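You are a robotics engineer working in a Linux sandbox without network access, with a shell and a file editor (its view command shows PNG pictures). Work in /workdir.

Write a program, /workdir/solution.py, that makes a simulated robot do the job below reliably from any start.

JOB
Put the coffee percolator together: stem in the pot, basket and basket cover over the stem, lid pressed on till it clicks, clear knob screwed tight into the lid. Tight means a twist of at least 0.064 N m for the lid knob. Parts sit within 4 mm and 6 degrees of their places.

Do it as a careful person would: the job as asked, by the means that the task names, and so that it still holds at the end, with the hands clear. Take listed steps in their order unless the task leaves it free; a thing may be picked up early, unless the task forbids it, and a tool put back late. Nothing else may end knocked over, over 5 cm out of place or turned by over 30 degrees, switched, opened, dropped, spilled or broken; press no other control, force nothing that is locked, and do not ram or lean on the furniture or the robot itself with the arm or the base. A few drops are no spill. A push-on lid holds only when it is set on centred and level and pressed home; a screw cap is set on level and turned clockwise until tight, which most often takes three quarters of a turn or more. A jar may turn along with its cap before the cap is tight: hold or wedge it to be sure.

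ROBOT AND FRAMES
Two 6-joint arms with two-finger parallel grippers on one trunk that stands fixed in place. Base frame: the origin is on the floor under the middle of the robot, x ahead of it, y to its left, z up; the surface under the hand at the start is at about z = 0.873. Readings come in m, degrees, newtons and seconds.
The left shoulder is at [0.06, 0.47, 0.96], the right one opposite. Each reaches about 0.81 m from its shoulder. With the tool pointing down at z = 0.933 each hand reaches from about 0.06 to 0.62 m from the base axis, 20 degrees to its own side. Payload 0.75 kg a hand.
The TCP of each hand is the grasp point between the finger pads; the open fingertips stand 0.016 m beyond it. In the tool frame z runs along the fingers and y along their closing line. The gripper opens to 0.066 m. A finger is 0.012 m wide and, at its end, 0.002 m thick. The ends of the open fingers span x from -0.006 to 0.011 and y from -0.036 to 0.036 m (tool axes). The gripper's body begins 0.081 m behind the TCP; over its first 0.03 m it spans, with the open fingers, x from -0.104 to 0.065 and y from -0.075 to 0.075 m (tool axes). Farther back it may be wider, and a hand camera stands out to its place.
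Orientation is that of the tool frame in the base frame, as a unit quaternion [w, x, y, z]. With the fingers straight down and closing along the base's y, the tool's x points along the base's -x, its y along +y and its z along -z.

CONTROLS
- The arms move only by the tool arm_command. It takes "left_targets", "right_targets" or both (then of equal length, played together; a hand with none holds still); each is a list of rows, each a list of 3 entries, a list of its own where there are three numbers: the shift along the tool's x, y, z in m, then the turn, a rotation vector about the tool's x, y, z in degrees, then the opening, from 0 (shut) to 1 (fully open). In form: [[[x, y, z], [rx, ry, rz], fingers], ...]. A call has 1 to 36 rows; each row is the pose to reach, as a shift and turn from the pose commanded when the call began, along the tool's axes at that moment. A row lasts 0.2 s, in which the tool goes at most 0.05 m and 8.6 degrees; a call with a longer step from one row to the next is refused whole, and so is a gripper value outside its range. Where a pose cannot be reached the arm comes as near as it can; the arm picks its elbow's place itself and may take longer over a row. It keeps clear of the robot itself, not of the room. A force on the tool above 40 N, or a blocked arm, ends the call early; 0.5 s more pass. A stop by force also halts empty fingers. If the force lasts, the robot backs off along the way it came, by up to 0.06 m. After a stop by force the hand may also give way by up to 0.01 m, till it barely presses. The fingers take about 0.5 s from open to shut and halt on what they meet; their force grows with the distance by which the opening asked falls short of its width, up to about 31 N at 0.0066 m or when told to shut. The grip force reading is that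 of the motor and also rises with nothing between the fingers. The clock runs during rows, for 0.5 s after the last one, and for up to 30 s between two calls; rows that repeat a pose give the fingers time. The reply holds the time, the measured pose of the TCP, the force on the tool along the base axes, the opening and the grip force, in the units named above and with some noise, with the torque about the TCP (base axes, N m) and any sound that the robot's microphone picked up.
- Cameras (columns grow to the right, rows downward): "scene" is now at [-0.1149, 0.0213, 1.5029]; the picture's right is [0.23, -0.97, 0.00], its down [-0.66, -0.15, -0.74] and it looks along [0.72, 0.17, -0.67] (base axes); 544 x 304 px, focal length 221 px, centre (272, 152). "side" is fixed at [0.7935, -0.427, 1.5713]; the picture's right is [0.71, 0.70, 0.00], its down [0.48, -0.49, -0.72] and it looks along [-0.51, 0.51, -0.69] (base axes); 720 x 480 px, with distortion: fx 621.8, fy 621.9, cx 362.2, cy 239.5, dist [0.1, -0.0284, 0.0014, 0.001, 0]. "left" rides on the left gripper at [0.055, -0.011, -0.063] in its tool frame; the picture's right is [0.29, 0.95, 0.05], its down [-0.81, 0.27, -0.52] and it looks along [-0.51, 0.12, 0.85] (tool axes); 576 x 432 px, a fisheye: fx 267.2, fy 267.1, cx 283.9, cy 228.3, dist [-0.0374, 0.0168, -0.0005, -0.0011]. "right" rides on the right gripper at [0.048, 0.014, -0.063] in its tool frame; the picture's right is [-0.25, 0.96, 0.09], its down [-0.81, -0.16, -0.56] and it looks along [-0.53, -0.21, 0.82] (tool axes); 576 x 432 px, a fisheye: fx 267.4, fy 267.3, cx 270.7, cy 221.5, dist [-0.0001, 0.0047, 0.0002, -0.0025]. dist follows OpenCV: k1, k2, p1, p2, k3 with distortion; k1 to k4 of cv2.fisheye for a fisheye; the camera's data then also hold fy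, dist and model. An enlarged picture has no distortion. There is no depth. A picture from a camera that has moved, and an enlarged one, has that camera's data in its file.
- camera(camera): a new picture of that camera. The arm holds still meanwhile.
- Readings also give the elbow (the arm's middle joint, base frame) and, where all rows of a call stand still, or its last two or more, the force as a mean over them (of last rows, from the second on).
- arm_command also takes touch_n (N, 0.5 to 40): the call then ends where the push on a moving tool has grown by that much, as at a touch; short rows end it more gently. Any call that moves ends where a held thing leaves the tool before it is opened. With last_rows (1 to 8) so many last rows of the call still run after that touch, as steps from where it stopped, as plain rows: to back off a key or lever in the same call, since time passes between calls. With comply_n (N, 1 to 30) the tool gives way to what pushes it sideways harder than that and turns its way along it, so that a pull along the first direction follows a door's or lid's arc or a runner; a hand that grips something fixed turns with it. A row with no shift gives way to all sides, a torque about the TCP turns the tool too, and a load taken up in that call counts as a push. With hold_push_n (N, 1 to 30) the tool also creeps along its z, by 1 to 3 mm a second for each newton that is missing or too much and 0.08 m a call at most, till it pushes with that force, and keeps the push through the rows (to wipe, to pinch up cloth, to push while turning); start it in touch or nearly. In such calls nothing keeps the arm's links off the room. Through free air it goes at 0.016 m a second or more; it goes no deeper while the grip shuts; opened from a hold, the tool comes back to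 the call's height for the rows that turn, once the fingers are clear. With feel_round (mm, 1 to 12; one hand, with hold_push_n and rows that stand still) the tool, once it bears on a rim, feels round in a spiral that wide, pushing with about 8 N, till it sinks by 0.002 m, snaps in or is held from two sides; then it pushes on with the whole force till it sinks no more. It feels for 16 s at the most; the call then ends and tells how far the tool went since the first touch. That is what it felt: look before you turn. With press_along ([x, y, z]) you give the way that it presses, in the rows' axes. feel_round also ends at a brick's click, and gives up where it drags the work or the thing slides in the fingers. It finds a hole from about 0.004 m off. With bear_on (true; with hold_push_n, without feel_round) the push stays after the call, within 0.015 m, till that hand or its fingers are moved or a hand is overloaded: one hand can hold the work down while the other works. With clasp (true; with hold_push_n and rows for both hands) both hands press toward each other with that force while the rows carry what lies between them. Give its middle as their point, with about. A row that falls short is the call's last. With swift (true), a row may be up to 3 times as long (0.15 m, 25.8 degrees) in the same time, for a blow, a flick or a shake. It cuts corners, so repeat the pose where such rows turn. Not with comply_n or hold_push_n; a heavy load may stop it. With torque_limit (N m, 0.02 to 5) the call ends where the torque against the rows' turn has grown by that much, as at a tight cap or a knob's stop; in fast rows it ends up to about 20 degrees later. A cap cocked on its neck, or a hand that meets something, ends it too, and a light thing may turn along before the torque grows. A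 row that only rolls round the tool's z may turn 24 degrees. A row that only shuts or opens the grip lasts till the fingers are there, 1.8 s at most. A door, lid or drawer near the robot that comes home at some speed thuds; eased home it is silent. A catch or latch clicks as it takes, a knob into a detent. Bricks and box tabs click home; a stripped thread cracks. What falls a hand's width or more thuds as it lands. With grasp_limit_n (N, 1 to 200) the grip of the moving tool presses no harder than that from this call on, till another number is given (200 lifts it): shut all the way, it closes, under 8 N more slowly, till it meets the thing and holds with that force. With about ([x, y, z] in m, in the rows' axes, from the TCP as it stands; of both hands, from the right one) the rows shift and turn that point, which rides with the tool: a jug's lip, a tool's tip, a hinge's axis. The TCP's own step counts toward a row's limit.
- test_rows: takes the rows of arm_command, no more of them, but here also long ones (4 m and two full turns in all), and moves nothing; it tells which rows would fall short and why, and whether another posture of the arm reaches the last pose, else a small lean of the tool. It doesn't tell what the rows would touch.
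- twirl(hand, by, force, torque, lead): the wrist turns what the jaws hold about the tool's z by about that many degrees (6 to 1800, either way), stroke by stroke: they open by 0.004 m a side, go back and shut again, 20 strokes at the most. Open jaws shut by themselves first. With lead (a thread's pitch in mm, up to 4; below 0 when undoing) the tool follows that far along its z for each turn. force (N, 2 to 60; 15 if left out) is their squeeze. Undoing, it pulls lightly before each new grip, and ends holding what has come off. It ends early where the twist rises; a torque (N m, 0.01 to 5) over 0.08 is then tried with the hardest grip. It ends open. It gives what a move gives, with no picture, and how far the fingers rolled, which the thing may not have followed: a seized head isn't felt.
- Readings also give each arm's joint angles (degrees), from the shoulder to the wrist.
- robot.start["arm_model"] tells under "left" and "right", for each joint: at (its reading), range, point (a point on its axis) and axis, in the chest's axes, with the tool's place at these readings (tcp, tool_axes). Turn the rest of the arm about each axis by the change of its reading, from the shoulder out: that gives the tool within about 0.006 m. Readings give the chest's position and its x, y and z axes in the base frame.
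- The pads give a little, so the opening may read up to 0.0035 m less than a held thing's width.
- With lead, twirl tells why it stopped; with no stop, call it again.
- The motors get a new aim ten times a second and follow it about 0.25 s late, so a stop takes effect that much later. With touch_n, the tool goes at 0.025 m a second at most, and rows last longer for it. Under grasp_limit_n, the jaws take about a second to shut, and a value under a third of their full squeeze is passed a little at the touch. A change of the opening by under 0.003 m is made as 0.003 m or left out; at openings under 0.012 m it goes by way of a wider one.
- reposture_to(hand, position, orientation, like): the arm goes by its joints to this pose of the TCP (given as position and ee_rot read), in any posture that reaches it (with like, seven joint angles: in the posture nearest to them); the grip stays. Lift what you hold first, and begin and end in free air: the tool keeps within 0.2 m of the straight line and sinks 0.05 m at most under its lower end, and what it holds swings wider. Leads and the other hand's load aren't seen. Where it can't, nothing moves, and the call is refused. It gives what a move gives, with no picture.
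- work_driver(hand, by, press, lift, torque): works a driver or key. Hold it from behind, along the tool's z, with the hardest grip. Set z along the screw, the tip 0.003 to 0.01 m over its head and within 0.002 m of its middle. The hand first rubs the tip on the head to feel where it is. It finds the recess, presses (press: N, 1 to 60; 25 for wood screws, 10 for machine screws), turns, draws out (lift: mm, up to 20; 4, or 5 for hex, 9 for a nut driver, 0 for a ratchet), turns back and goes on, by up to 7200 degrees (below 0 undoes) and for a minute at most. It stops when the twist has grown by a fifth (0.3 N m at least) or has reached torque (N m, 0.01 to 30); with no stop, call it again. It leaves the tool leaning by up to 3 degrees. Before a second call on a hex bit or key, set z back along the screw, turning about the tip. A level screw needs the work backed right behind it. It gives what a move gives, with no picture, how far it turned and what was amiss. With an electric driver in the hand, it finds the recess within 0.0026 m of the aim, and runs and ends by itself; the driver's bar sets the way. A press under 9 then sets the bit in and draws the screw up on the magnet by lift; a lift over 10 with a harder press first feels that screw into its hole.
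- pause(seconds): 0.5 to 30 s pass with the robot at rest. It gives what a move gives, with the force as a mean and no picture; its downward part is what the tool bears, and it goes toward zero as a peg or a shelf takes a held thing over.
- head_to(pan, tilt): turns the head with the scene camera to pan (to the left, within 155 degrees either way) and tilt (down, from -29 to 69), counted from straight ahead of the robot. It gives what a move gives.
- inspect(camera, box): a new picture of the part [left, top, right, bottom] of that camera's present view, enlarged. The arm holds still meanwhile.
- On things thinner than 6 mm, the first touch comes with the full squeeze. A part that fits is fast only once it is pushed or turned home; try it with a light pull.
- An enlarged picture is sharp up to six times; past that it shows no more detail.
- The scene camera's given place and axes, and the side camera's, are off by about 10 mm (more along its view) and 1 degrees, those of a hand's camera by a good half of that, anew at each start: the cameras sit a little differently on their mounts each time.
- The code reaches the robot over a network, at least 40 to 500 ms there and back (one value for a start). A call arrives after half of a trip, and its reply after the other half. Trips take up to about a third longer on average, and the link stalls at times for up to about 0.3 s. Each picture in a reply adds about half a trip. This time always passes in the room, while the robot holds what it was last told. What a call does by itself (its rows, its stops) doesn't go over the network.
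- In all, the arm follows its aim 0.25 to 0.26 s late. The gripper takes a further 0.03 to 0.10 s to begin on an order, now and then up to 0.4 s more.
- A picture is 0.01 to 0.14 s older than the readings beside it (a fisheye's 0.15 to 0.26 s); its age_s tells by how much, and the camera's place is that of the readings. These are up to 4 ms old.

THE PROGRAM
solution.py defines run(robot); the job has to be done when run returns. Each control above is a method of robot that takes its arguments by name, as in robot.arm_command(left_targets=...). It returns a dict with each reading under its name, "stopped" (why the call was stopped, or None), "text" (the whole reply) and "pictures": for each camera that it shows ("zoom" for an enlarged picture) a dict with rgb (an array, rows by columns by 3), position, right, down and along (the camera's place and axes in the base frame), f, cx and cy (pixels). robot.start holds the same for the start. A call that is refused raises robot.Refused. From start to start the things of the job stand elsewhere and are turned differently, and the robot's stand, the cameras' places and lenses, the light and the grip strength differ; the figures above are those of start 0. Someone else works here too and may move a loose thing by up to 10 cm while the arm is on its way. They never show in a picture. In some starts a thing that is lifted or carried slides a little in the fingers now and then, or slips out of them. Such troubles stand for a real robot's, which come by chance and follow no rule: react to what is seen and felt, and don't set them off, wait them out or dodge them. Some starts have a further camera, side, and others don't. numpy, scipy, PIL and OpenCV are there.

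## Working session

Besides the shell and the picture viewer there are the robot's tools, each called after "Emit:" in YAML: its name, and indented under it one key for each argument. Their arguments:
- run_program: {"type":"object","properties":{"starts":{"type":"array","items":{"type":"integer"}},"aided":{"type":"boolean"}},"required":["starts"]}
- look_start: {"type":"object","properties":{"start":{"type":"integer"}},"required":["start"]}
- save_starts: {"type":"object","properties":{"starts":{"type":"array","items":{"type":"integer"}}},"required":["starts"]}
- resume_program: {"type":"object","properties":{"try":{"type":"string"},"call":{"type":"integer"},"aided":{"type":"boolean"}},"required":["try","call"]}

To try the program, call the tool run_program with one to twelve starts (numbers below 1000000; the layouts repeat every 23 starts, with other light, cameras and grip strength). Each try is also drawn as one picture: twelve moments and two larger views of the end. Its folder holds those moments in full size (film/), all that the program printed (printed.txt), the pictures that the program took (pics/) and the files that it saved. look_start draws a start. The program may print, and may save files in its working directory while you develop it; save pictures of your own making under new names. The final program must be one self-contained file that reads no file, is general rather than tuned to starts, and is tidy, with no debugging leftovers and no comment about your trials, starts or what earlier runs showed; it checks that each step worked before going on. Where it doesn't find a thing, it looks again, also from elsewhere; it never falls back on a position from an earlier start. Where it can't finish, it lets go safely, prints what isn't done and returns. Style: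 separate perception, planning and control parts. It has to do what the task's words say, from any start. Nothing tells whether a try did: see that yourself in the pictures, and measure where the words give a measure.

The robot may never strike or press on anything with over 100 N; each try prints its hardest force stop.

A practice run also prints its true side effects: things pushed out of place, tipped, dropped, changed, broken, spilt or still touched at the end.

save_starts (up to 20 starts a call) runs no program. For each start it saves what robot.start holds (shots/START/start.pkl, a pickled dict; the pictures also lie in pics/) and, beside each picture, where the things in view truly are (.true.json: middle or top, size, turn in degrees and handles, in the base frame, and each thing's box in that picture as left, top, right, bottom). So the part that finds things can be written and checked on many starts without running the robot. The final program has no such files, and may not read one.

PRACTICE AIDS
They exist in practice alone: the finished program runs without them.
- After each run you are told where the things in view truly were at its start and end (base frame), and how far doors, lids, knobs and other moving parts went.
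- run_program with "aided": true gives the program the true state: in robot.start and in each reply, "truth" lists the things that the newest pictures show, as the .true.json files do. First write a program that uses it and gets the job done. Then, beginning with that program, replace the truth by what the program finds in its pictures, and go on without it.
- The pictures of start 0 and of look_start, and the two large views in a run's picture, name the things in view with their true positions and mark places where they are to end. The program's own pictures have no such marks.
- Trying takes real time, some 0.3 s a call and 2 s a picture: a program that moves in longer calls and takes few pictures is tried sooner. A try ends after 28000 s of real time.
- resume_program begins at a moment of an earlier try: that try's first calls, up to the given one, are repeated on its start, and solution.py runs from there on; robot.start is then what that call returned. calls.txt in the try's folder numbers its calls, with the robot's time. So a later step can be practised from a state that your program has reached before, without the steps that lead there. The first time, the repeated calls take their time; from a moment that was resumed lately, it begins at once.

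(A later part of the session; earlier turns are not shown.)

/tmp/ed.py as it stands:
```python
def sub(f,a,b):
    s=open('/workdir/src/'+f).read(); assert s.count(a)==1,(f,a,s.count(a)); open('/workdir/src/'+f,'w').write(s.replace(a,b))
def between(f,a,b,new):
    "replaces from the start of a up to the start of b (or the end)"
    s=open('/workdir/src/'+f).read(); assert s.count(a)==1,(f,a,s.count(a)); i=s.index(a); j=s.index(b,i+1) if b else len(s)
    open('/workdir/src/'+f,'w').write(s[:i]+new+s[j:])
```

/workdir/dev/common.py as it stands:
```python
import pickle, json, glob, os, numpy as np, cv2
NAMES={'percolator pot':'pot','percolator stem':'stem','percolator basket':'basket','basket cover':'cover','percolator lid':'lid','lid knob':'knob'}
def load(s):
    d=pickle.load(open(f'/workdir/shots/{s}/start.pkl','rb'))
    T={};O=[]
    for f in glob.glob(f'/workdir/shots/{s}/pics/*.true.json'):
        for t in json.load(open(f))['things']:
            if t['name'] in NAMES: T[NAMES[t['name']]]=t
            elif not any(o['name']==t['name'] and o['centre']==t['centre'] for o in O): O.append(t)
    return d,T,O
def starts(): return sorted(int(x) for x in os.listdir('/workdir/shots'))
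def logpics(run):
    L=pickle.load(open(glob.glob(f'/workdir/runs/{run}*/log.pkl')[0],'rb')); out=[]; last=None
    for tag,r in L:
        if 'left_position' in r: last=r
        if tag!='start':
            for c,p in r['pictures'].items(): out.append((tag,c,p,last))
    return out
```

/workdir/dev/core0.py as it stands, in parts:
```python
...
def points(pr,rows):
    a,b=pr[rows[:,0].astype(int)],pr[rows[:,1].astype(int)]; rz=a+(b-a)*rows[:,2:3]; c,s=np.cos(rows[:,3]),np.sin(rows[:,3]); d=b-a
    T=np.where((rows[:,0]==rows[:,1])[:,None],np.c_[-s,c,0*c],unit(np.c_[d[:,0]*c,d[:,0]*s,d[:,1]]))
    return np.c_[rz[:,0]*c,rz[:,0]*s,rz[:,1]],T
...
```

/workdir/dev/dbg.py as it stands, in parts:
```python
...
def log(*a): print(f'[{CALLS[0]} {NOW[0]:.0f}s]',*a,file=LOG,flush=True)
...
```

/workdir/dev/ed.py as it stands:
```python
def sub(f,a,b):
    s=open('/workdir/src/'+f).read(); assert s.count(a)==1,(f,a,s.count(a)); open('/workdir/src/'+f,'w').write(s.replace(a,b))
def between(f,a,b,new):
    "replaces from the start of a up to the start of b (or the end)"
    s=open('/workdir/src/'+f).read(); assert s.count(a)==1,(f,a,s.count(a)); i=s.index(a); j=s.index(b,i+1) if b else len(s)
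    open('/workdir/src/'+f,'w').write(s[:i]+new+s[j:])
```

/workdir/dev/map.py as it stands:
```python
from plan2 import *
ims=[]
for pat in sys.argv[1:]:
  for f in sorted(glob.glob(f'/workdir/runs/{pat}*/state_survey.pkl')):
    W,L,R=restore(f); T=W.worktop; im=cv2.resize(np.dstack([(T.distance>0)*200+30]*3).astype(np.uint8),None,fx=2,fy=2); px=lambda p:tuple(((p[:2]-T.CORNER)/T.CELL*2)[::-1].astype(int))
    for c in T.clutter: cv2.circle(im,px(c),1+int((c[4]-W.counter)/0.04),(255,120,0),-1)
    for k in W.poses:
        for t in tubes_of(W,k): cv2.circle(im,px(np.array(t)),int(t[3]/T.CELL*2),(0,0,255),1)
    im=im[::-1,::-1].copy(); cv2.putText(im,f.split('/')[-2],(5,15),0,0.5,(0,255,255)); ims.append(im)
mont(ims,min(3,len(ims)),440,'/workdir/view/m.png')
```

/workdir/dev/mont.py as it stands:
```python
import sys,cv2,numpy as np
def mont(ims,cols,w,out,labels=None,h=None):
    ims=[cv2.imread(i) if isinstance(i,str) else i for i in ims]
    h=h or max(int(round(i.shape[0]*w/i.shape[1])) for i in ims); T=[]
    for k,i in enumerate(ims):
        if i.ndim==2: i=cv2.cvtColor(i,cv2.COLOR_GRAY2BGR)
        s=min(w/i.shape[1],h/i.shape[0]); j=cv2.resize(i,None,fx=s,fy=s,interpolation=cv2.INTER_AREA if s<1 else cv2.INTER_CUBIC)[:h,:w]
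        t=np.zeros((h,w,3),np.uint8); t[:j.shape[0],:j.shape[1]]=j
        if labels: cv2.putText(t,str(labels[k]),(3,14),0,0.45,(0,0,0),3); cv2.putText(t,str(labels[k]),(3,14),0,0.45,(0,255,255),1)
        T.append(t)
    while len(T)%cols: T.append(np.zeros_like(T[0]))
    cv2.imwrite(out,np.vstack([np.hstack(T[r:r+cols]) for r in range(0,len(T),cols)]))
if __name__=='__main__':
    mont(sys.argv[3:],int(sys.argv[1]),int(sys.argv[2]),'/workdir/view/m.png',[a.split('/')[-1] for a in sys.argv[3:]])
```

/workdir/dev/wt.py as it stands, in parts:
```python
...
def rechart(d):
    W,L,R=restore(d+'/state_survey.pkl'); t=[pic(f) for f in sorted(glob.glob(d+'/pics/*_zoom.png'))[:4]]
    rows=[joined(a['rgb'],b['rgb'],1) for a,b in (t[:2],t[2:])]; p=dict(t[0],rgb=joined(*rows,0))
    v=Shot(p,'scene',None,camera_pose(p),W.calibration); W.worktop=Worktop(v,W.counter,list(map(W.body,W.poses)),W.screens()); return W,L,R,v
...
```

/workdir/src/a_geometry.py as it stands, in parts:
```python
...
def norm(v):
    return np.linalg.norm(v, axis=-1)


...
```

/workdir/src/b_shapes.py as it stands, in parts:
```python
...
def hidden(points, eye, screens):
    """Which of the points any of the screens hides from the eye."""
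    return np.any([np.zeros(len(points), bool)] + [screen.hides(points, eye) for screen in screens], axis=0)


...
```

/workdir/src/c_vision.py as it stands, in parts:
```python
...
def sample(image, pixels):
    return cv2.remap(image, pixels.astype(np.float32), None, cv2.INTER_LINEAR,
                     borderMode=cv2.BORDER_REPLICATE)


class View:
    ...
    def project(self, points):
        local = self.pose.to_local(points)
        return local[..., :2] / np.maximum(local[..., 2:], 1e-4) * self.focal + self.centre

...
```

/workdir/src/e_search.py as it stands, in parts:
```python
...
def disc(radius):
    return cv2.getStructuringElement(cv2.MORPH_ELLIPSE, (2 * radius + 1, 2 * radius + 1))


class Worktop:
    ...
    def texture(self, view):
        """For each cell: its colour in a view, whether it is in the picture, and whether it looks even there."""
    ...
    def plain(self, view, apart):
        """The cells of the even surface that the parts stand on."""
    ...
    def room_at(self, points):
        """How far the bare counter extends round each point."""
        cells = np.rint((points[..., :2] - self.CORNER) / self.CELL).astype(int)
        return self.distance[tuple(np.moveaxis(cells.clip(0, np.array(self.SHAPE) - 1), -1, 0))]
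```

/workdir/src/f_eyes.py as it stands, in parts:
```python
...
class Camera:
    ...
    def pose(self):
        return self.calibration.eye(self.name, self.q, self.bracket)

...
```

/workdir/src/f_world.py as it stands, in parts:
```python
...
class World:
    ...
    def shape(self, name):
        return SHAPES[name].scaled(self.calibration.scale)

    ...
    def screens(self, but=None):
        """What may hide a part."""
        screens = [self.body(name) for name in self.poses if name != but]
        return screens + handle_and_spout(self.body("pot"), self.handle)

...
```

View /workdir/view/m.png

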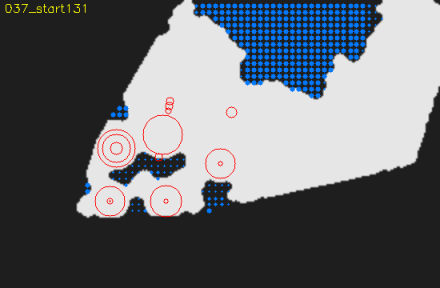

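```bash
cd /workdir; ls runs/037_start131/pics | head -12; cat dev/wt.py; sed -n '/^class Worktop/,$p' src/e_search.py; python3 dev/mont.py 1 1000 runs/037_start131/pics/$(ls runs/037_start131/pics | grep scene.png | sed -n 2p)
```

```text
000_left.json
000_left.png
000_right.json
000_right.png
000_scene.json
000_scene.png
000_side.json
000_side.png
004_scene.json
004_scene.png
005_zoom.json
005_zoom.png
"recharts the worktop of earlier runs from their saved head pictures"
from plan2 import *
import json
def pic(f):
    d=json.load(open(f[:-3]+'json')); d['rgb']=cv2.imread(f)[...,::-1].copy(); return d
def rechart(d):
    W,L,R=restore(d+'/state_survey.pkl'); t=[pic(f) for f in sorted(glob.glob(d+'/pics/*_zoom.png'))[:4]]
    rows=[joined(a['rgb'],b['rgb'],1) for a,b in (t[:2],t[2:])]; p=dict(t[0],rgb=joined(*rows,0))
    v=Shot(p,'scene',None,camera_pose(p),W.calibration); W.worktop=Worktop(v,W.counter,list(map(W.body,W.poses)),W.screens()); return W,L,R,v
def picture(W,tag):
    T=W.worktop; im=np.dstack([(T.distance>0)*200+30]*3).astype(np.uint8); px=lambda p:tuple(((p[:2]-T.CORNER)/T.CELL)[::-1].astype(int))
    for c in T.clutter: cv2.circle(im,px(c),1,(255,120,0),-1)
    for k in W.poses:
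        for t in tubes_of(W,k): cv2.circle(im,px(np.array(t)),int(t[3]/T.CELL),(0,0,255),1)
    im=im[::-1,::-1].copy(); cv2.putText(im,tag,(5,175),0,0.45,(0,255,255)); return im
if __name__=='__main__':
    ims=[picture(rechart(f[:-17])[0],f.split('/')[-2]) for pat in sys.argv[1:] for f in sorted(glob.glob(f'/workdir/runs/{pat}*/state_survey.pkl'))]
    ims+=[0*ims[0]]*(-len(ims)%6); cv2.imwrite('/workdir/view/m.png',np.vstack([np.hstack(ims[i:i+6]) for i in range(0,len(ims),6)]))
class Worktop:
    """Where the counter is bare but for the parts, and what else may stand on it."""

    CELL, CORNER, SHAPE = 4 * MM, np.array([0.14, -0.5]), (180, 275)
    TALLEST, SPECK = 0.11, 0.04 ** 2

    def __init__(self, view, counter, parts, screens):
        cells = np.indices(self.SHAPE).reshape(2, -1).T
        self.points = np.c_[cells * self.CELL + self.CORNER, np.full(len(cells), counter)]
        apart = np.min([norm(self.points[:, :2] - part.pose.p[:2]) - part.shape.radius for part in parts], axis=0)
        screens = screens + [Block(part.extent()) for part in parts if part.shape.height < 0.1]
        behind = hidden(self.points, view.pose.p, screens).reshape(self.SHAPE)
        plain = self.plain(view, apart) | (apart < 0).reshape(self.SHAPE)
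        bare = cv2.morphologyEx(plain | cv2.dilate(behind.astype(np.uint8), disc(3)), cv2.MORPH_CLOSE, disc(3))
        patches = cv2.connectedComponents(1 - bare)[1]
        bare[np.bincount(patches.ravel())[patches] * self.CELL ** 2 < self.SPECK] = 1
        within = cv2.fillConvexPoly(np.zeros_like(bare), cv2.convexHull(cv2.findNonZero(plain)), 1)
        self.distance = cv2.distanceTransform(np.pad(bare & within, 1), cv2.DIST_L2, 5)[1:-1, 1:-1] * self.CELL
        self.clutter = self.carve(within & (1 - bare), view.pose.p, counter)

    def texture(self, view):
        """For each cell: its colour in a view, whether it is in the picture, and whether it looks even there."""
        soft = np.log(cv2.GaussianBlur(view.image, (0, 0), 1.2) + 25)
        across, down = cv2.Sobel(soft, -1, 1, 0), cv2.Sobel(soft, -1, 0, 1)
        upright_seam, level_seam = (slice(middle - 6, middle + 6) for middle in view.size // 2)
        across[:, upright_seam] = down[level_seam] = 0
        slope = np.hypot(across, down).mean(axis=2) / 8
        slope -= cv2.morphologyEx(slope, cv2.MORPH_OPEN, disc(5))
        pixels = view.project(self.points).reshape(*self.SHAPE, 2)
        shown = view.holds(pixels)
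        return sample(soft, pixels), shown, shown & (sample(cv2.dilate(slope, disc(2)), pixels) < 0.01)

    def oddities(self, view, screens, middle, reach, radius):
        """Where a view shows something of about that radius on the bare counter, within reach of middle."""
        _, shown, even = self.texture(view)
        known = hidden(self.points, view.pose.p, screens).reshape(self.SHAPE) | (self.distance == 0)
        odd = (shown & ~even) & (cv2.dilate(known.astype(np.uint8), disc(2)) == 0)
        shares = cv2.GaussianBlur(odd.astype(float), (0, 0), 0.7 * radius / self.CELL).ravel()
        shares[(shares < 0.25) | (norm(self.points - middle) > reach)] = -np.inf
        behind, eye = self.points[best_apart(self.points, shares, 3 * radius, 3)], view.pose.p
        return behind + (eye - behind) * radius / (eye[2] - behind[:, 2:])

    def plain(self, view, apart):
        """The cells of the even surface that the parts stand on."""
        colours, _, even = self.texture(view)
        count, labels = cv2.connectedComponents(cv2.erode(even.astype(np.uint8), disc(2)))
        votes = np.bincount(labels.ravel(), (apart > 0) & (apart < 0.03), count) * (np.arange(count) > 0)
        tone = np.median(colours[labels == votes.argmax()], axis=0)
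        shades = {label: np.median(colours[labels == label], axis=0) - tone for label in np.flatnonzero(votes > 8)}
        kept = [label for label, shade in shades.items() if np.ptp(shade) < 0.12 and abs(shade.mean()) < 0.7]
        return cv2.dilate(np.isin(labels, kept).astype(np.uint8), disc(3))

    def carve(self, taken, eye, counter):
        """Columns (x, y, 0, radius, top) that hold whatever else stands on the counter."""
        taken = cv2.morphologyEx(taken, cv2.MORPH_OPEN, disc(2))
        feet = self.points.reshape(*self.SHAPE, 3)[::4, ::4][taken[::4, ::4] > 0]
        tops = np.full(len(feet), self.TALLEST)
        for height in np.arange(self.TALLEST, 0, -0.005):
            shadows = eye + (feet - eye) * (eye[2] - counter) / (eye[2] - counter - height)
            tops[self.room_at(shadows) > 0] = height
        return np.c_[feet[:, :2], np.tile([0, 3 * self.CELL], (len(feet), 1)), counter + tops]

    def room_at(self, points):
        """How far the bare counter extends round each point."""
        cells = np.rint((points[..., :2] - self.CORNER) / self.CELL).astype(int)
        return self.distance[tuple(np.moveaxis(cells.clip(0, np.array(self.SHAPE) - 1), -1, 0))]
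```

View /workdir/view/m.png

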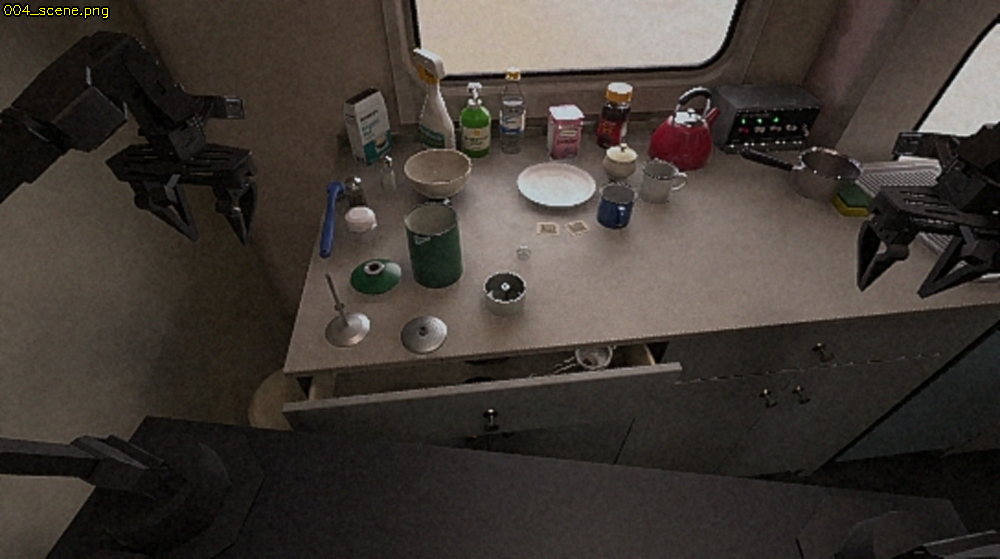

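```bash
cd /workdir/dev; cat > wi.py <<'EOF'
from wt import *
ims=[]
for pat in sys.argv[1:]:
  for f in sorted(glob.glob(f'/workdir/runs/{pat}*/state_survey.pkl')):
    W,L,R,v=rechart(f[:-17]); T=W.worktop; parts=list(map(W.body,W.poses))
    apart=np.min([norm(T.points[:, :2]-p.pose.p[:2])-p.shape.radius for p in parts],axis=0)
    col,sh,ev=T.texture(v); er=cv2.erode(ev.astype(np.uint8),disc(2)); pl=T.plain(v,apart)
    for a in (((np.exp(col)-25)*1.6).clip(0,255)[...,::-1],ev*255,er*255,pl*255):
        a=np.array(a,np.uint8); a=a if a.ndim==3 else np.dstack([a]*3); ims.append(cv2.resize(a[::-1,::-1],None,fx=2,fy=2,interpolation=0))
mont(ims,2,550,'/workdir/view/m.png')
EOF
python3 wi.py 037_start131
```

```text
(no output)
```

View /workdir/view/m.png

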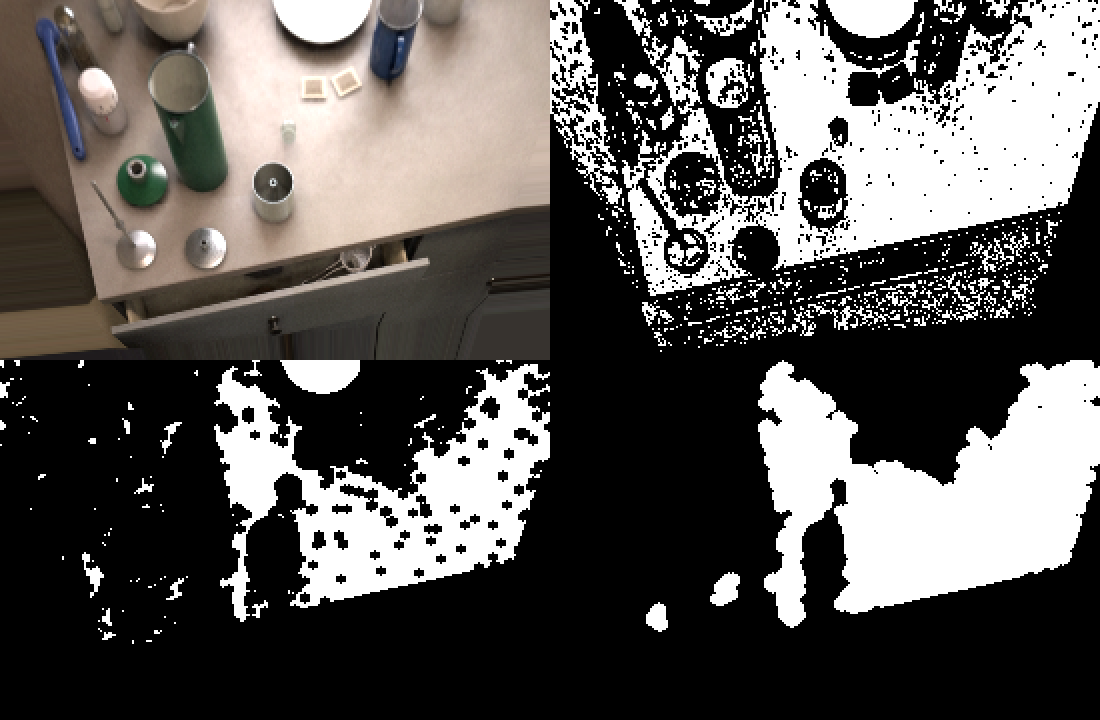

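```bash
cd /workdir/dev; cat > /tmp/b.py <<'EOF'
import sys; sys.path.insert(0,'/workdir/dev')
from wt import *
seen=set(); out=[]
for f in sorted(glob.glob('/workdir/runs/0[23]*/state_survey.pkl'))[::-1]:
    s=f.split('start')[1].split('/')[0]
    if s in seen: continue
    try: W,L,R,v=rechart(f[:-17])
    except Exception as e: continue
    seen.add(s); T=W.worktop
    soft=np.log(cv2.GaussianBlur(v.image,(0,0),1.2)+25); sl=np.hypot(cv2.Sobel(soft,-1,1,0),cv2.Sobel(soft,-1,0,1)).mean(2)/8
    parts=list(map(W.body,W.poses)); apart=np.min([norm(T.points[:, :2]-p.pose.p[:2])-p.shape.radius for p in parts],axis=0)
    m=(apart>0.01)&(apart<0.05)&~hidden(T.points,v.pose.p,W.screens())
    px=v.project(T.points[m])[None]; a=sample(sl,px).ravel(); b=sample(v.image,px).mean(-1).ravel()
    out.append((np.median(a),f.split('/')[-2],np.median(b),np.percentile(sl,10),np.median(sl),(T.room_at(T.points[m])>0).mean()))
for o in sorted(out)[::-1][:14]+sorted(out)[:2]: print('%.4f %s I %.0f p10 %.4f med %.4f bare %.2f'%o)
print(len(out),v.size)
EOF
python3 /tmp/b.py
```

```text
0.0061 037_start131 I 93 p10 0.0031 med 0.0085 bare 0.56
0.0059 031_start97 I 133 p10 0.0028 med 0.0084 bare 0.95
0.0053 027_start0 I 148 p10 0.0019 med 0.0068 bare 0.86
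0.0051 032_start116 I 161 p10 0.0023 med 0.0072 bare 0.84
0.0049 027_start3 I 131 p10 0.0018 med 0.0059 bare 0.94
0.0048 027_start20 I 143 p10 0.0025 med 0.0068 bare 0.85
0.0048 029_start100 I 146 p10 0.0019 med 0.0062 bare 0.86
0.0048 029_start107 I 195 p10 0.0012 med 0.0050 bare 0.85
0.0047 033_start118 I 166 p10 0.0014 med 0.0060 bare 0.94
0.0047 037_start137 I 155 p10 0.0017 med 0.0054 bare 0.87
0.0047 027_start5 I 158 p10 0.0023 med 0.0071 bare 0.97
0.0047 037_start136 I 156 p10 0.0016 med 0.0060 bare 0.96
0.0047 034_start123 I 152 p10 0.0025 med 0.0070 bare 0.87
0.0047 029_start103 I 144 p10 0.0023 med 0.0070 bare 0.93
0.0032 037_start128 I 187 p10 0.0013 med 0.0047 bare 0.89
0.0032 030_start105 I 195 p10 0.0006 med 0.0045 bare 0.91
50 [1088  608]
```

```bash
cd /workdir/dev; cat > /tmp/e2.py <<'EOF'
import sys; sys.path.insert(0,'/workdir/dev')
from ed import *
sub('e_search.py','''        patches = cv2.connectedComponents(1 - bare)[1]
        bare[np.bincount(patches.ravel())[patches] * self.CELL ** 2 < self.SPECK] = 1
''','''        bare = 1 - without_specks(1 - bare, self.SPECK / self.CELL ** 2)
''')
sub('e_search.py','''        slope -= cv2.morphologyEx(slope, cv2.MORPH_OPEN, disc(5))
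''','''        edges = without_specks(cv2.morphologyEx(slope, cv2.MORPH_TOPHAT, disc(5)) > 0.01, 30)
''')
sub('e_search.py','''shown & (sample(cv2.dilate(slope, disc(2)), pixels) < 0.01)''','''shown & (sample(cv2.dilate(edges, disc(2)), pixels) == 0)''')
sub('e_search.py','''class Worktop:''','''def without_specks(mask, least):
    """The patches of a mask that have at least that many cells."""
    patches = cv2.connectedComponents(mask.astype(np.uint8))[1]
    return ((patches > 0) & (np.bincount(patches.ravel())[patches] >= least)).astype(np.uint8)


class Worktop:''')
EOF
python3 /tmp/e2.py; sed -n '/^def sample/,/^$/p' ../src/*.py; cat lib.py | head -12; python3 wi.py 037_start131
```

```text
def sample(image, pixels):
    return cv2.remap(image, pixels.astype(np.float32), None, cv2.INTER_LINEAR,
                     borderMode=cv2.BORDER_REPLICATE)

import sys,glob,time,pickle; sys.path.insert(0,'/workdir/dev')
for _f in sorted(glob.glob('/workdir/src/*.py')): exec(compile(open(_f).read(),_f,'exec'))
from common import load,starts,logpics,NAMES
from mont import mont
np.set_printoptions(precision=3,suppress=True,linewidth=200)
def draw(v,bodies,screens=(),k=1.5,crop=True):
    im=cv2.resize(np.ascontiguousarray(v.rgb[...,::-1]),None,fx=k,fy=k,interpolation=cv2.INTER_CUBIC); U=[]
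    for b in bodies if isinstance(bodies,list) else [bodies]:
        P,T,_=v.open_outline(b,screens)
        if len(P)==0: continue
        u,n=v.trace(P,T); w=v.match(u,n,1.2)[1]; u=(u+.5)*k-.5; U.append(u)
        for i,x in enumerate(u): cv2.circle(im,tuple(np.rint(x*16).astype(int)),12,(0,0,255) if w[i]<0.4 else (0,255,255),-1,cv2.LINE_AA,4)
```

View /workdir/view/m.png

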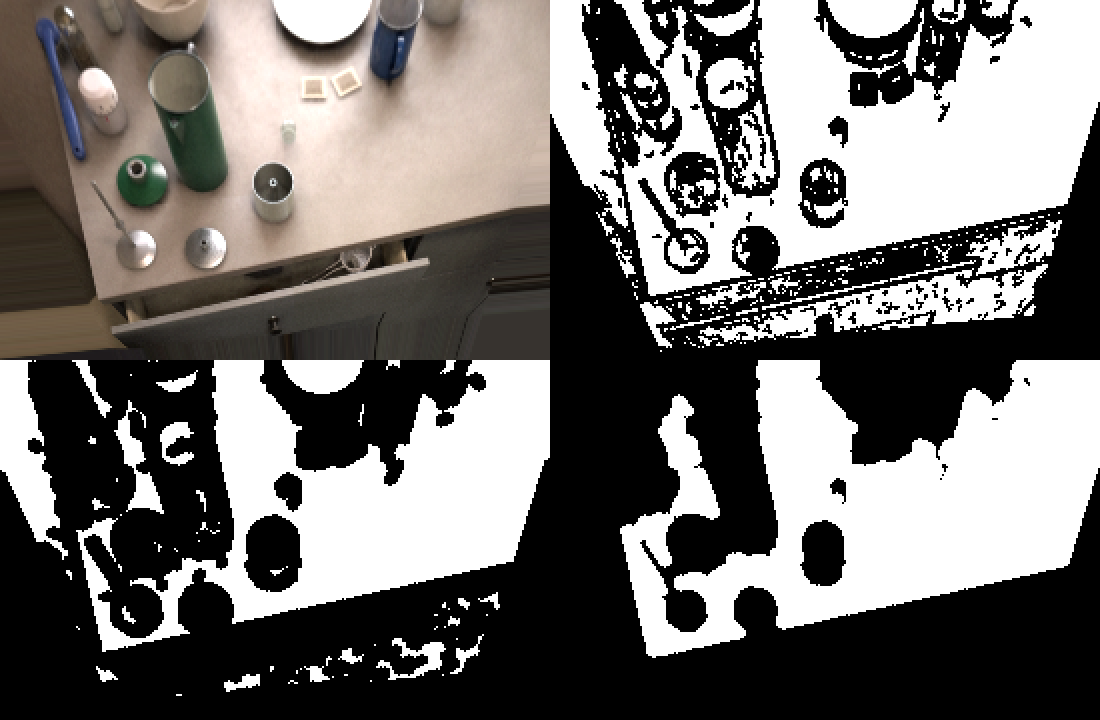

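```bash
cd /workdir/dev; cat > /tmp/e2.py <<'EOF'
import sys; sys.path.insert(0,'/workdir/dev')
from ed import *
sub('e_search.py','''        edges = without_specks(cv2.morphologyEx(slope, cv2.MORPH_TOPHAT, disc(5)) > 0.01, 30)
''','''        grain = max(0.01, 1.4 * np.median(slope))
        edges = without_specks(cv2.morphologyEx(slope, cv2.MORPH_TOPHAT, disc(5)) > grain, 30)
''')
EOF
python3 /tmp/e2.py; python3 wt.py 037 032 031
```

```text
(no output)
```

View /workdir/view/m.png

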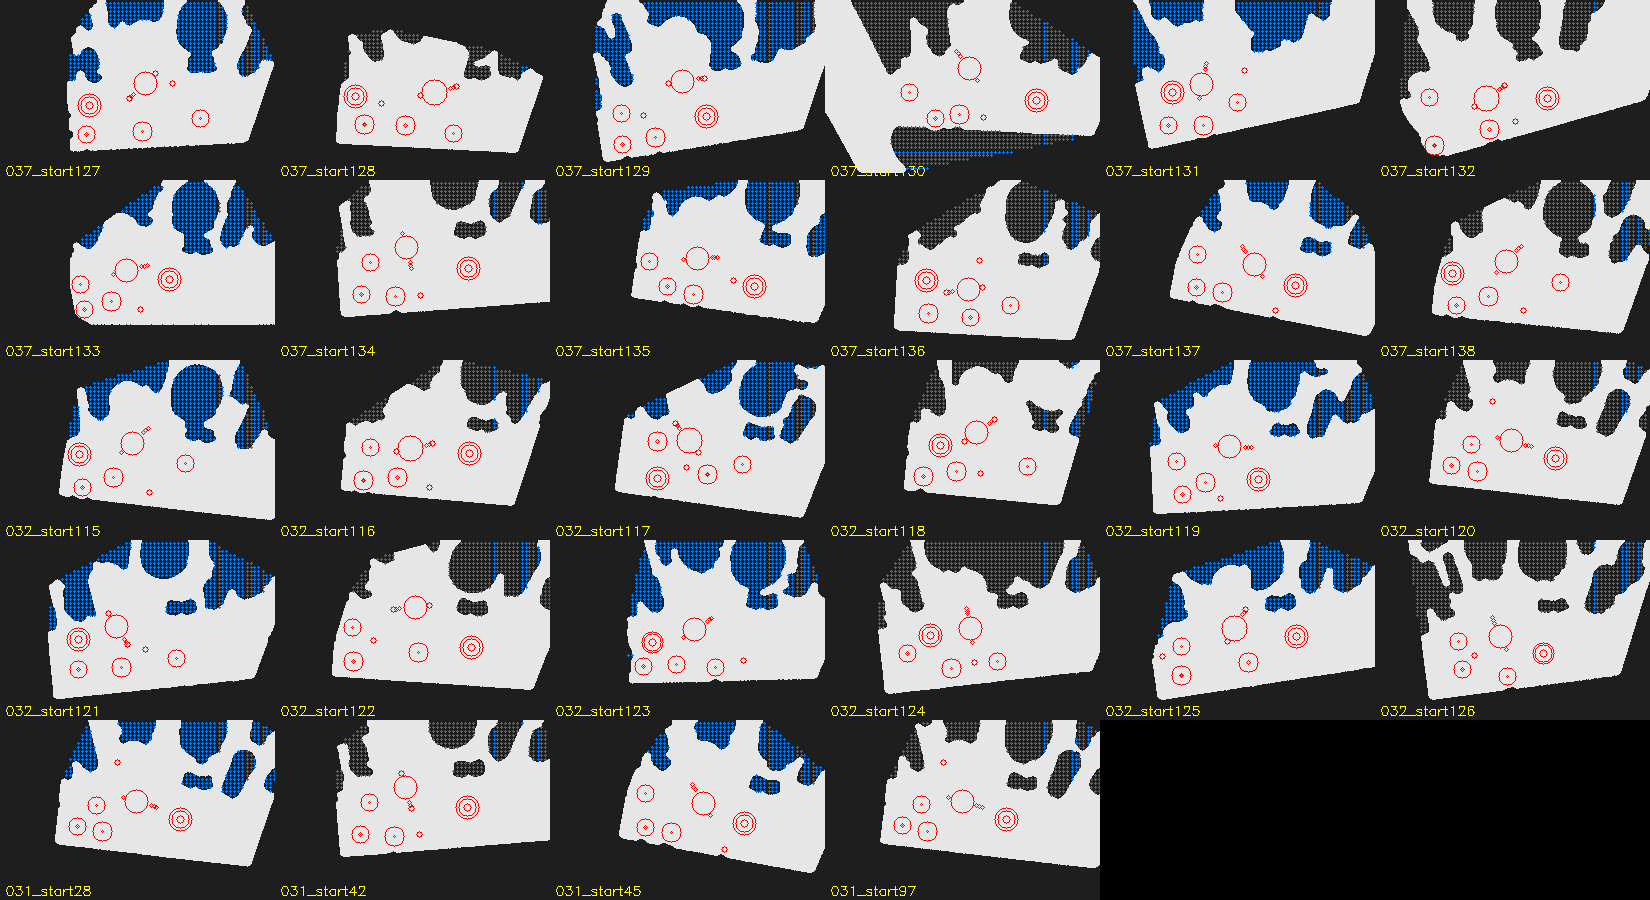

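```bash
cd /workdir/dev; python3 map.py 037_start130; cp ../view/m.png ../view/m2.png; python3 wi.py 037_start130; python3 -c "
import cv2,numpy as np
a=cv2.imread('/workdir/view/m.png')[:360];b=cv2.imread('/workdir/view/m2.png');b=cv2.resize(b,(550,360));cv2.imwrite('/workdir/view/m.png',np.hstack([a,b]))"
```

```text
(no output)
```

View /workdir/view/m.png

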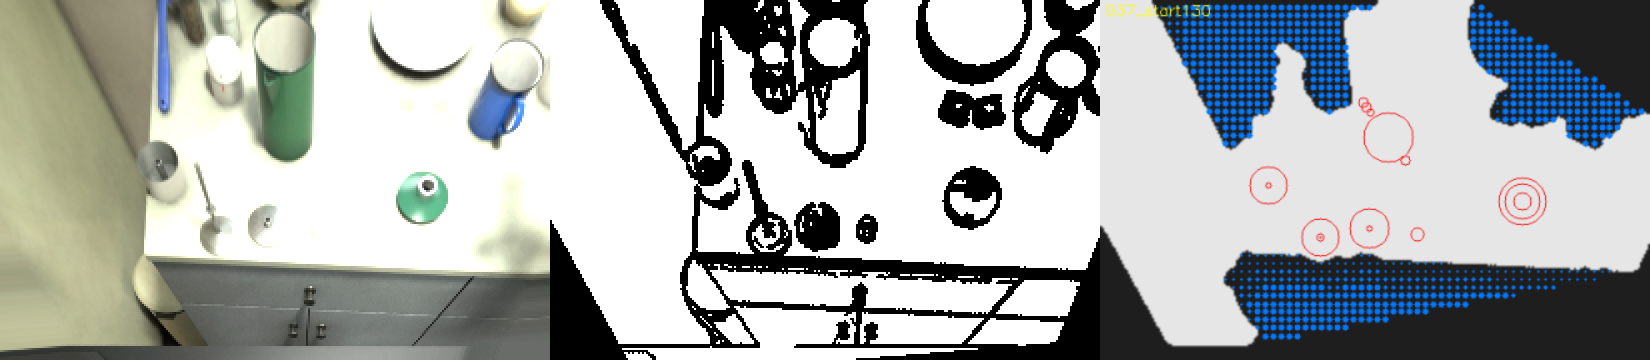

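```bash
cd /workdir/dev; cat > /tmp/e2.py <<'EOF'
import sys; sys.path.insert(0,'/workdir/dev')
from ed import *
between('e_search.py','''        count, labels = cv2.connectedComponents(cv2.erode''','''        shades = {''','''        labels = cv2.connectedComponents(cv2.erode(even.astype(np.uint8), disc(2)))[1]
        beside = (labels > 0) & (apart > 0) & (apart < 0.03)
        main = labels == np.bincount(labels[beside]).argmax()
        votes = np.bincount(labels[beside & (hull(main | (apart < 0)) > 0)])
        tone = np.median(colours[main], axis=0)
''')
between('e_search.py','''        apart = np.min([norm(self.points''','''        screens = screens + [Block''','''        aparts = [norm((self.points - part.pose.p)[:, :2]) - part.shape.radius for part in parts]
        apart = np.min(aparts, axis=0).reshape(self.SHAPE)
''')
sub('e_search.py',"self.plain(view, apart) | (apart < 0).reshape(self.SHAPE)","self.plain(view, apart) | (apart < 0)")
sub('e_search.py',"within = cv2.fillConvexPoly(np.zeros_like(bare), cv2.convexHull(cv2.findNonZero(plain)), 1)","within = hull(plain)")
sub('e_search.py','''class Worktop:''','''def hull(mask):
    corners = cv2.convexHull(cv2.findNonZero(mask.astype(np.uint8)))
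    return cv2.fillConvexPoly(np.zeros(mask.shape, np.uint8), corners, 1)


class Worktop:''')
EOF
python3 /tmp/e2.py; sed -i 's/pl=T.plain(v,apart)/pl=T.plain(v,apart.reshape(T.SHAPE))/' wi.py; python3 wt.py 037 032 031 029 027 2>&1 | tail -3
```

```text
(no output)
```

View /workdir/view/m.png

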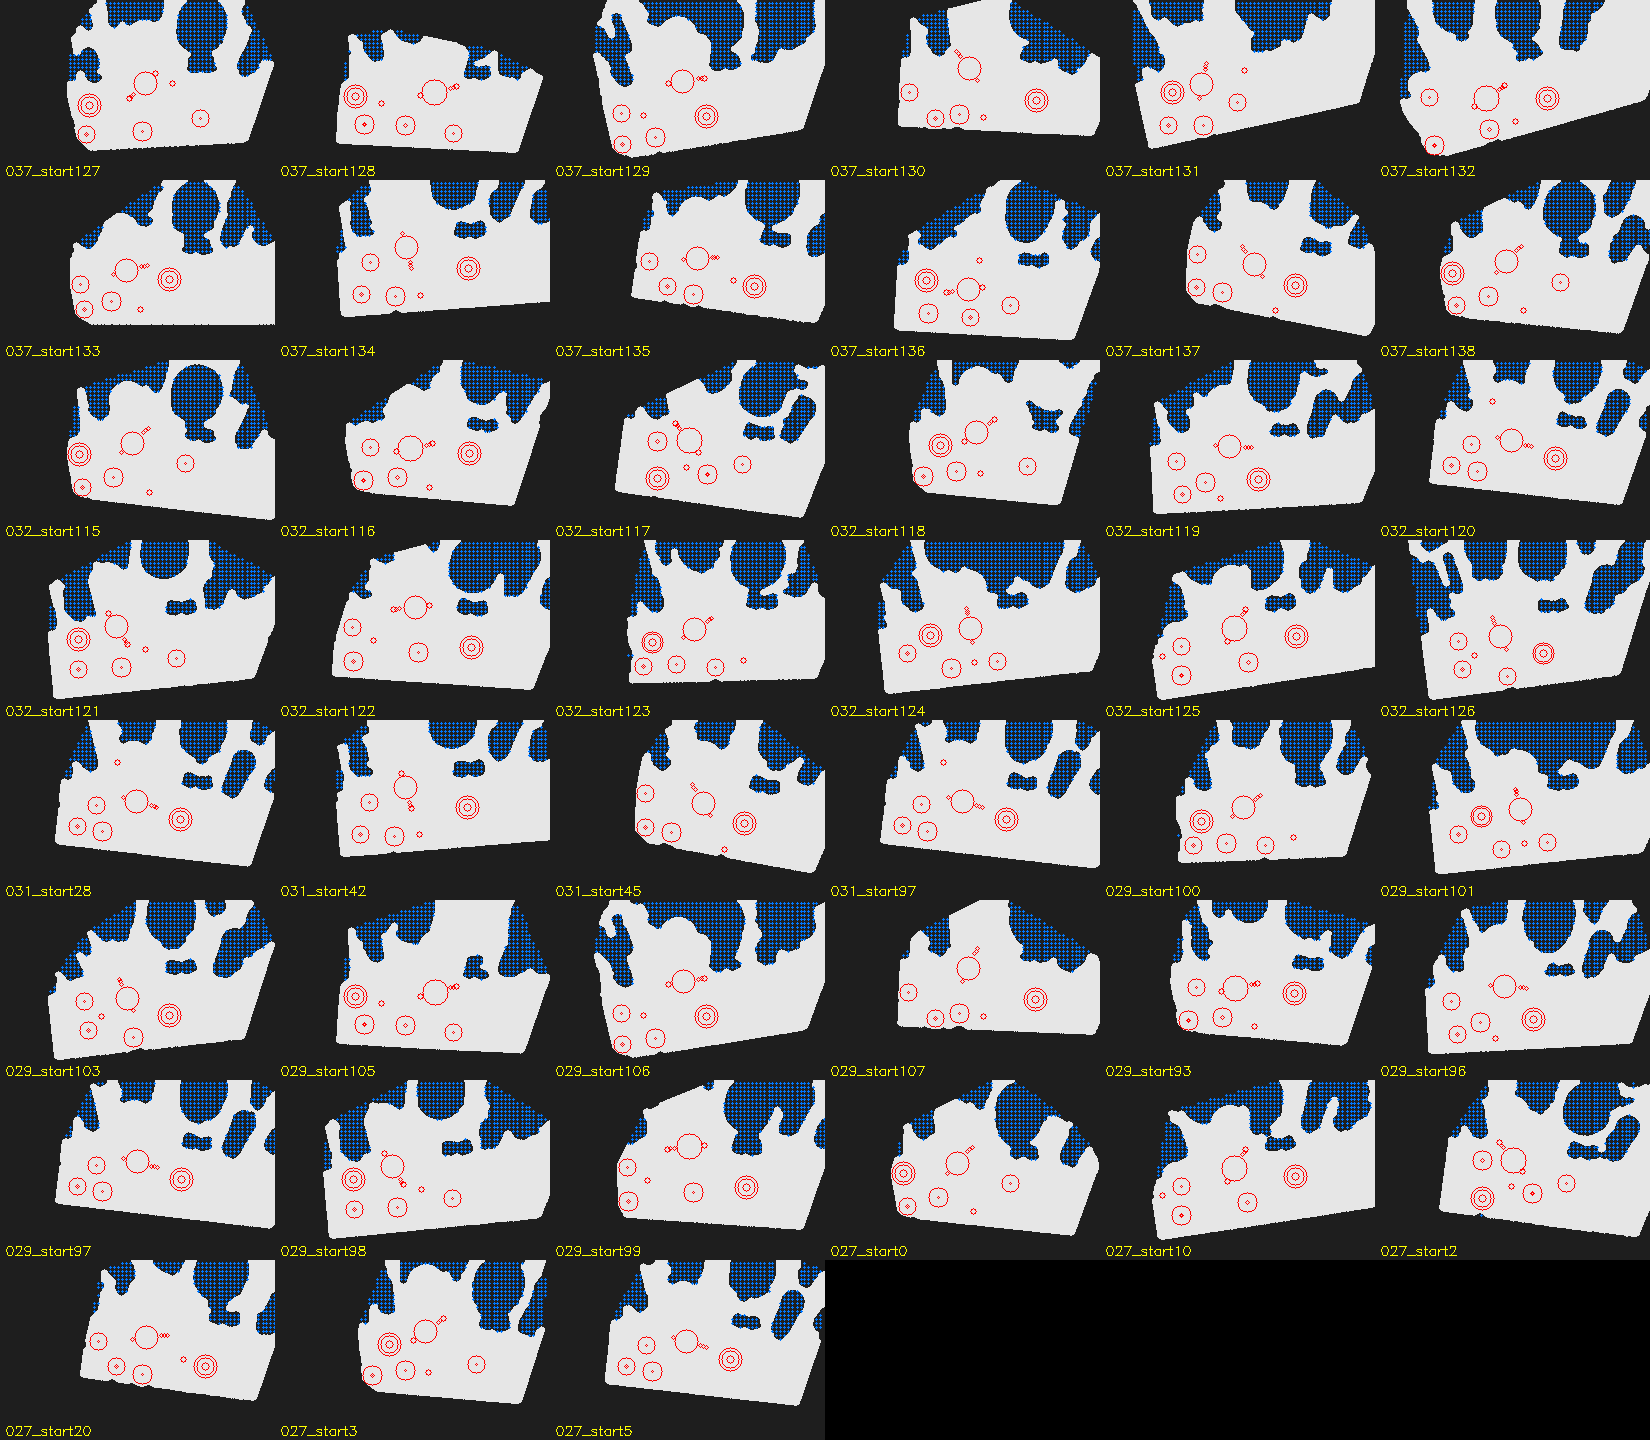

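```bash
cd /workdir; d=runs/037_start132; ls $d/pics | grep png | awk -F_ '$1>150 && $1<305' | tr '\n' ' '; sed -n 170,190p $d/calls.txt | cut -c1-230; python3 dev/mont.py 3 480 $d/v049* $d/v050* $d/v051* $d/v052* $d/v053* $d/v054*
```

```text
155_zoom.png 158_zoom.png 165_zoom.png 169_zoom.png 170_zoom.png 172_zoom.png 184_zoom.png 195_zoom.png 197_zoom.png 198_zoom.png 200_zoom.png 215_zoom.png 244_zoom.png 276_zoom.png 170 385.0 s arm_command
171 386.8 s arm_command
172 388.3 s arm_command
173 389.6 s arm_command
174 390.9 s arm_command
175 392.2 s arm_command
176 393.6 s arm_command
177 394.8 s arm_command
178 396.1 s arm_command
179 397.8 s arm_command
180 399.5 s arm_command
181 402.0 s arm_command
182 408.8 s arm_command
183 409.2 s inspect
184 412.0 s arm_command
185 413.3 s arm_command
186 415.0 s arm_command
187 416.4 s arm_command
188 418.0 s arm_command
189 419.6 s arm_command
190 421.1 s arm_commandTraceback (most recent call last):
  File "/workdir/dev/mont.py", line 14, in <module>
    mont(sys.argv[3:],int(sys.argv[1]),int(sys.argv[2]),'/workdir/view/m.png',[a.split('/')[-1] for a in sys.argv[3:]])
    ~~~~^^^^^^^^^^^^^^^^^^^^^^^^^^^^^^^^^^^^^^^^^^^^^^^^^^^^^^^^^^^^^^^^^^^^^^^^^^^^^^^^^^^^^^^^^^^^^^^^^^^^^^^^^^^^^^^
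  File "/workdir/dev/mont.py", line 4, in mont
    h=h or max(int(round(i.shape[0]*w/i.shape[1])) for i in ims); T=[]
           ~~~^^^^^^^^^^^^^^^^^^^^^^^^^^^^^^^^^^^^^^^^^^^^^^^^^^
  File "/workdir/dev/mont.py", line 4, in <genexpr>
    h=h or max(int(round(i.shape[0]*w/i.shape[1])) for i in ims); T=[]
                         ^^^^^^^
AttributeError: 'NoneType' object has no attribute 'shape'
```

View /workdir/view/m.png

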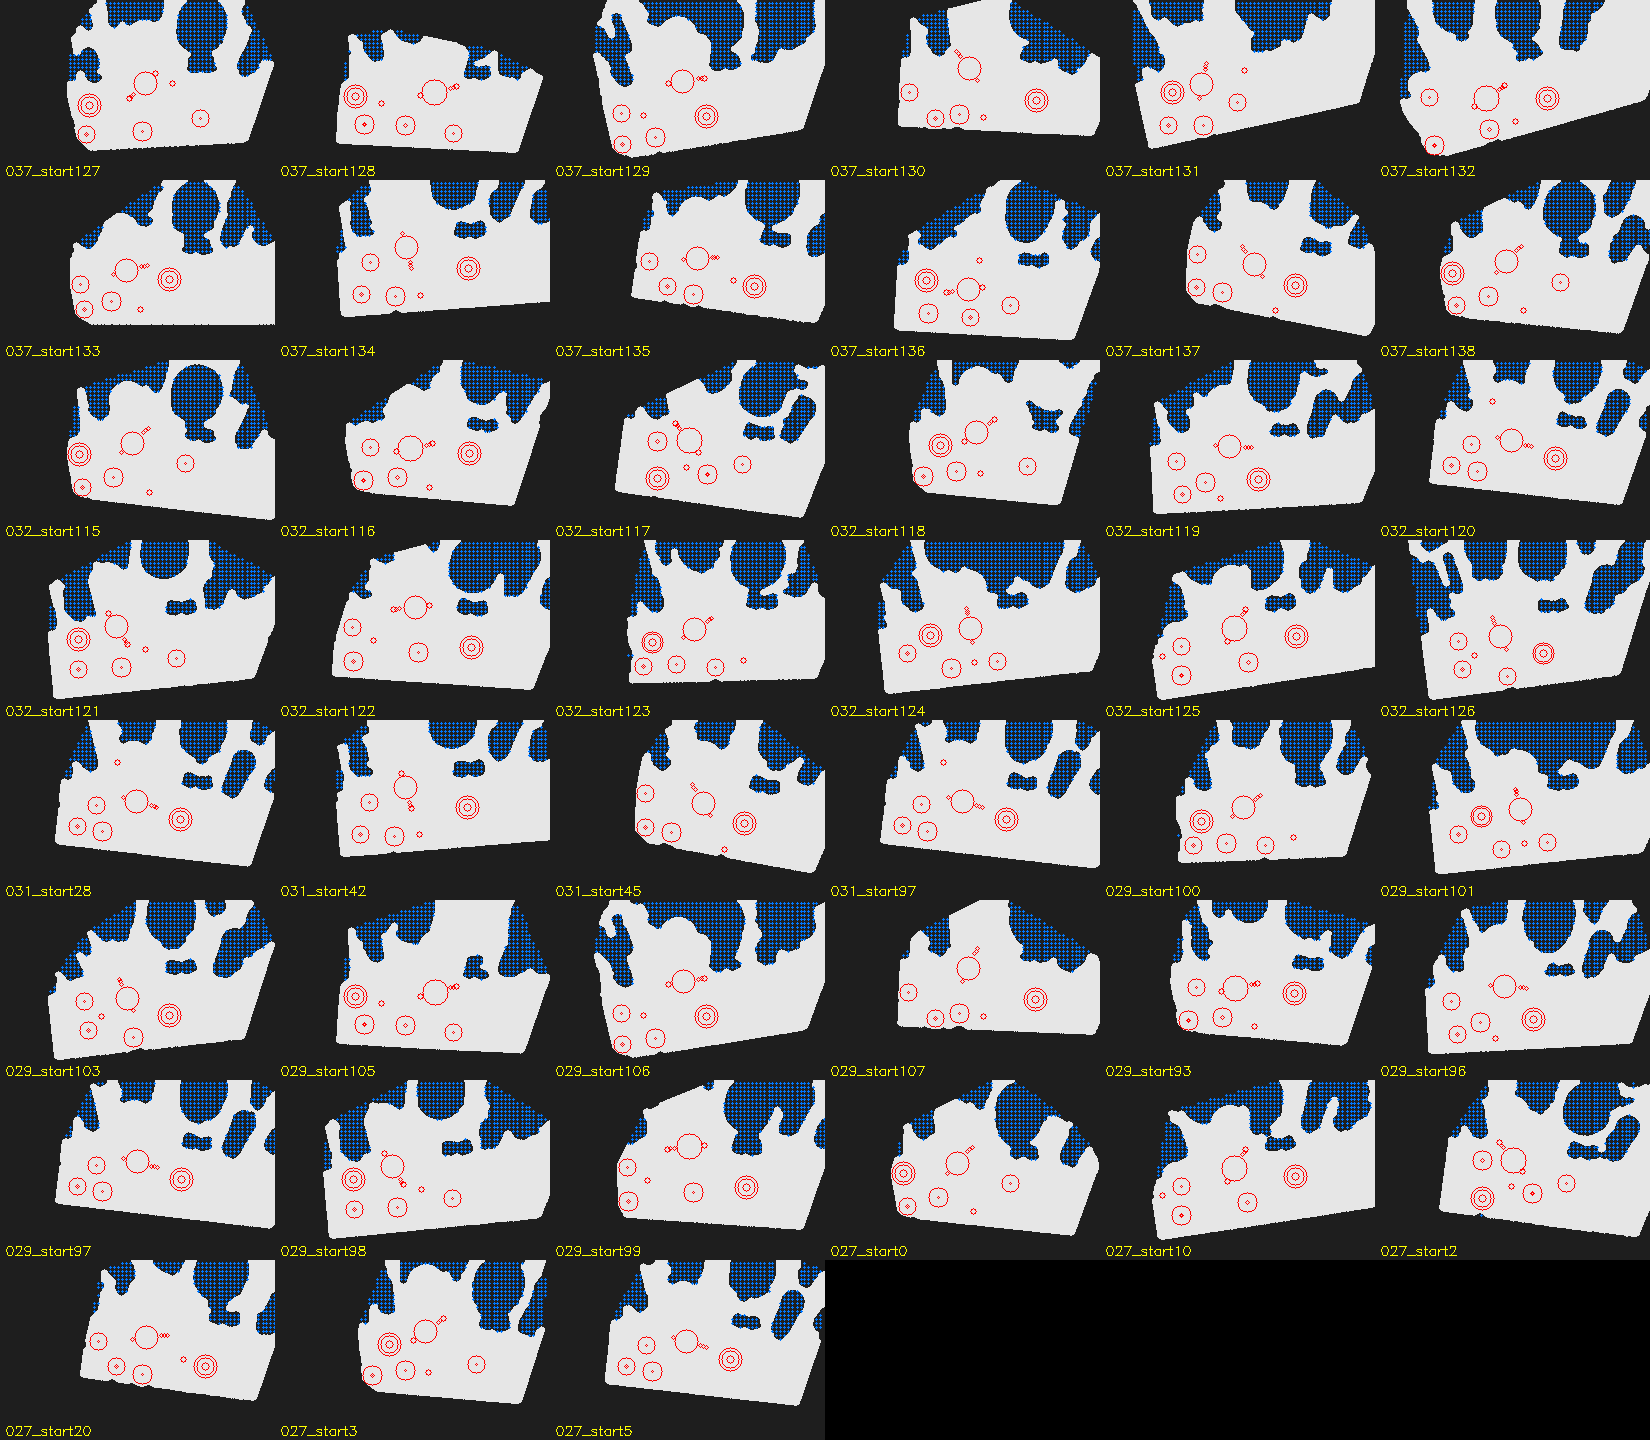

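```bash
cd /workdir; d=runs/037_start132; ls $d | grep "^v" | head -3;  ls $d | grep "^v" | tail -2; cd $d/pics; python3 ../../../dev/mont.py 3 420 198_zoom.png 200_zoom.png 215_zoom.png 244_zoom.png 276_zoom.png $(ls | grep png | awk -F_ '$1>300' | head -1) && echo ok
```

```text
v001_stem.jpg
v001_stem.pkl
v002_basket.jpg
v080_lid.jpg
v080_lid.pkl
ok
```

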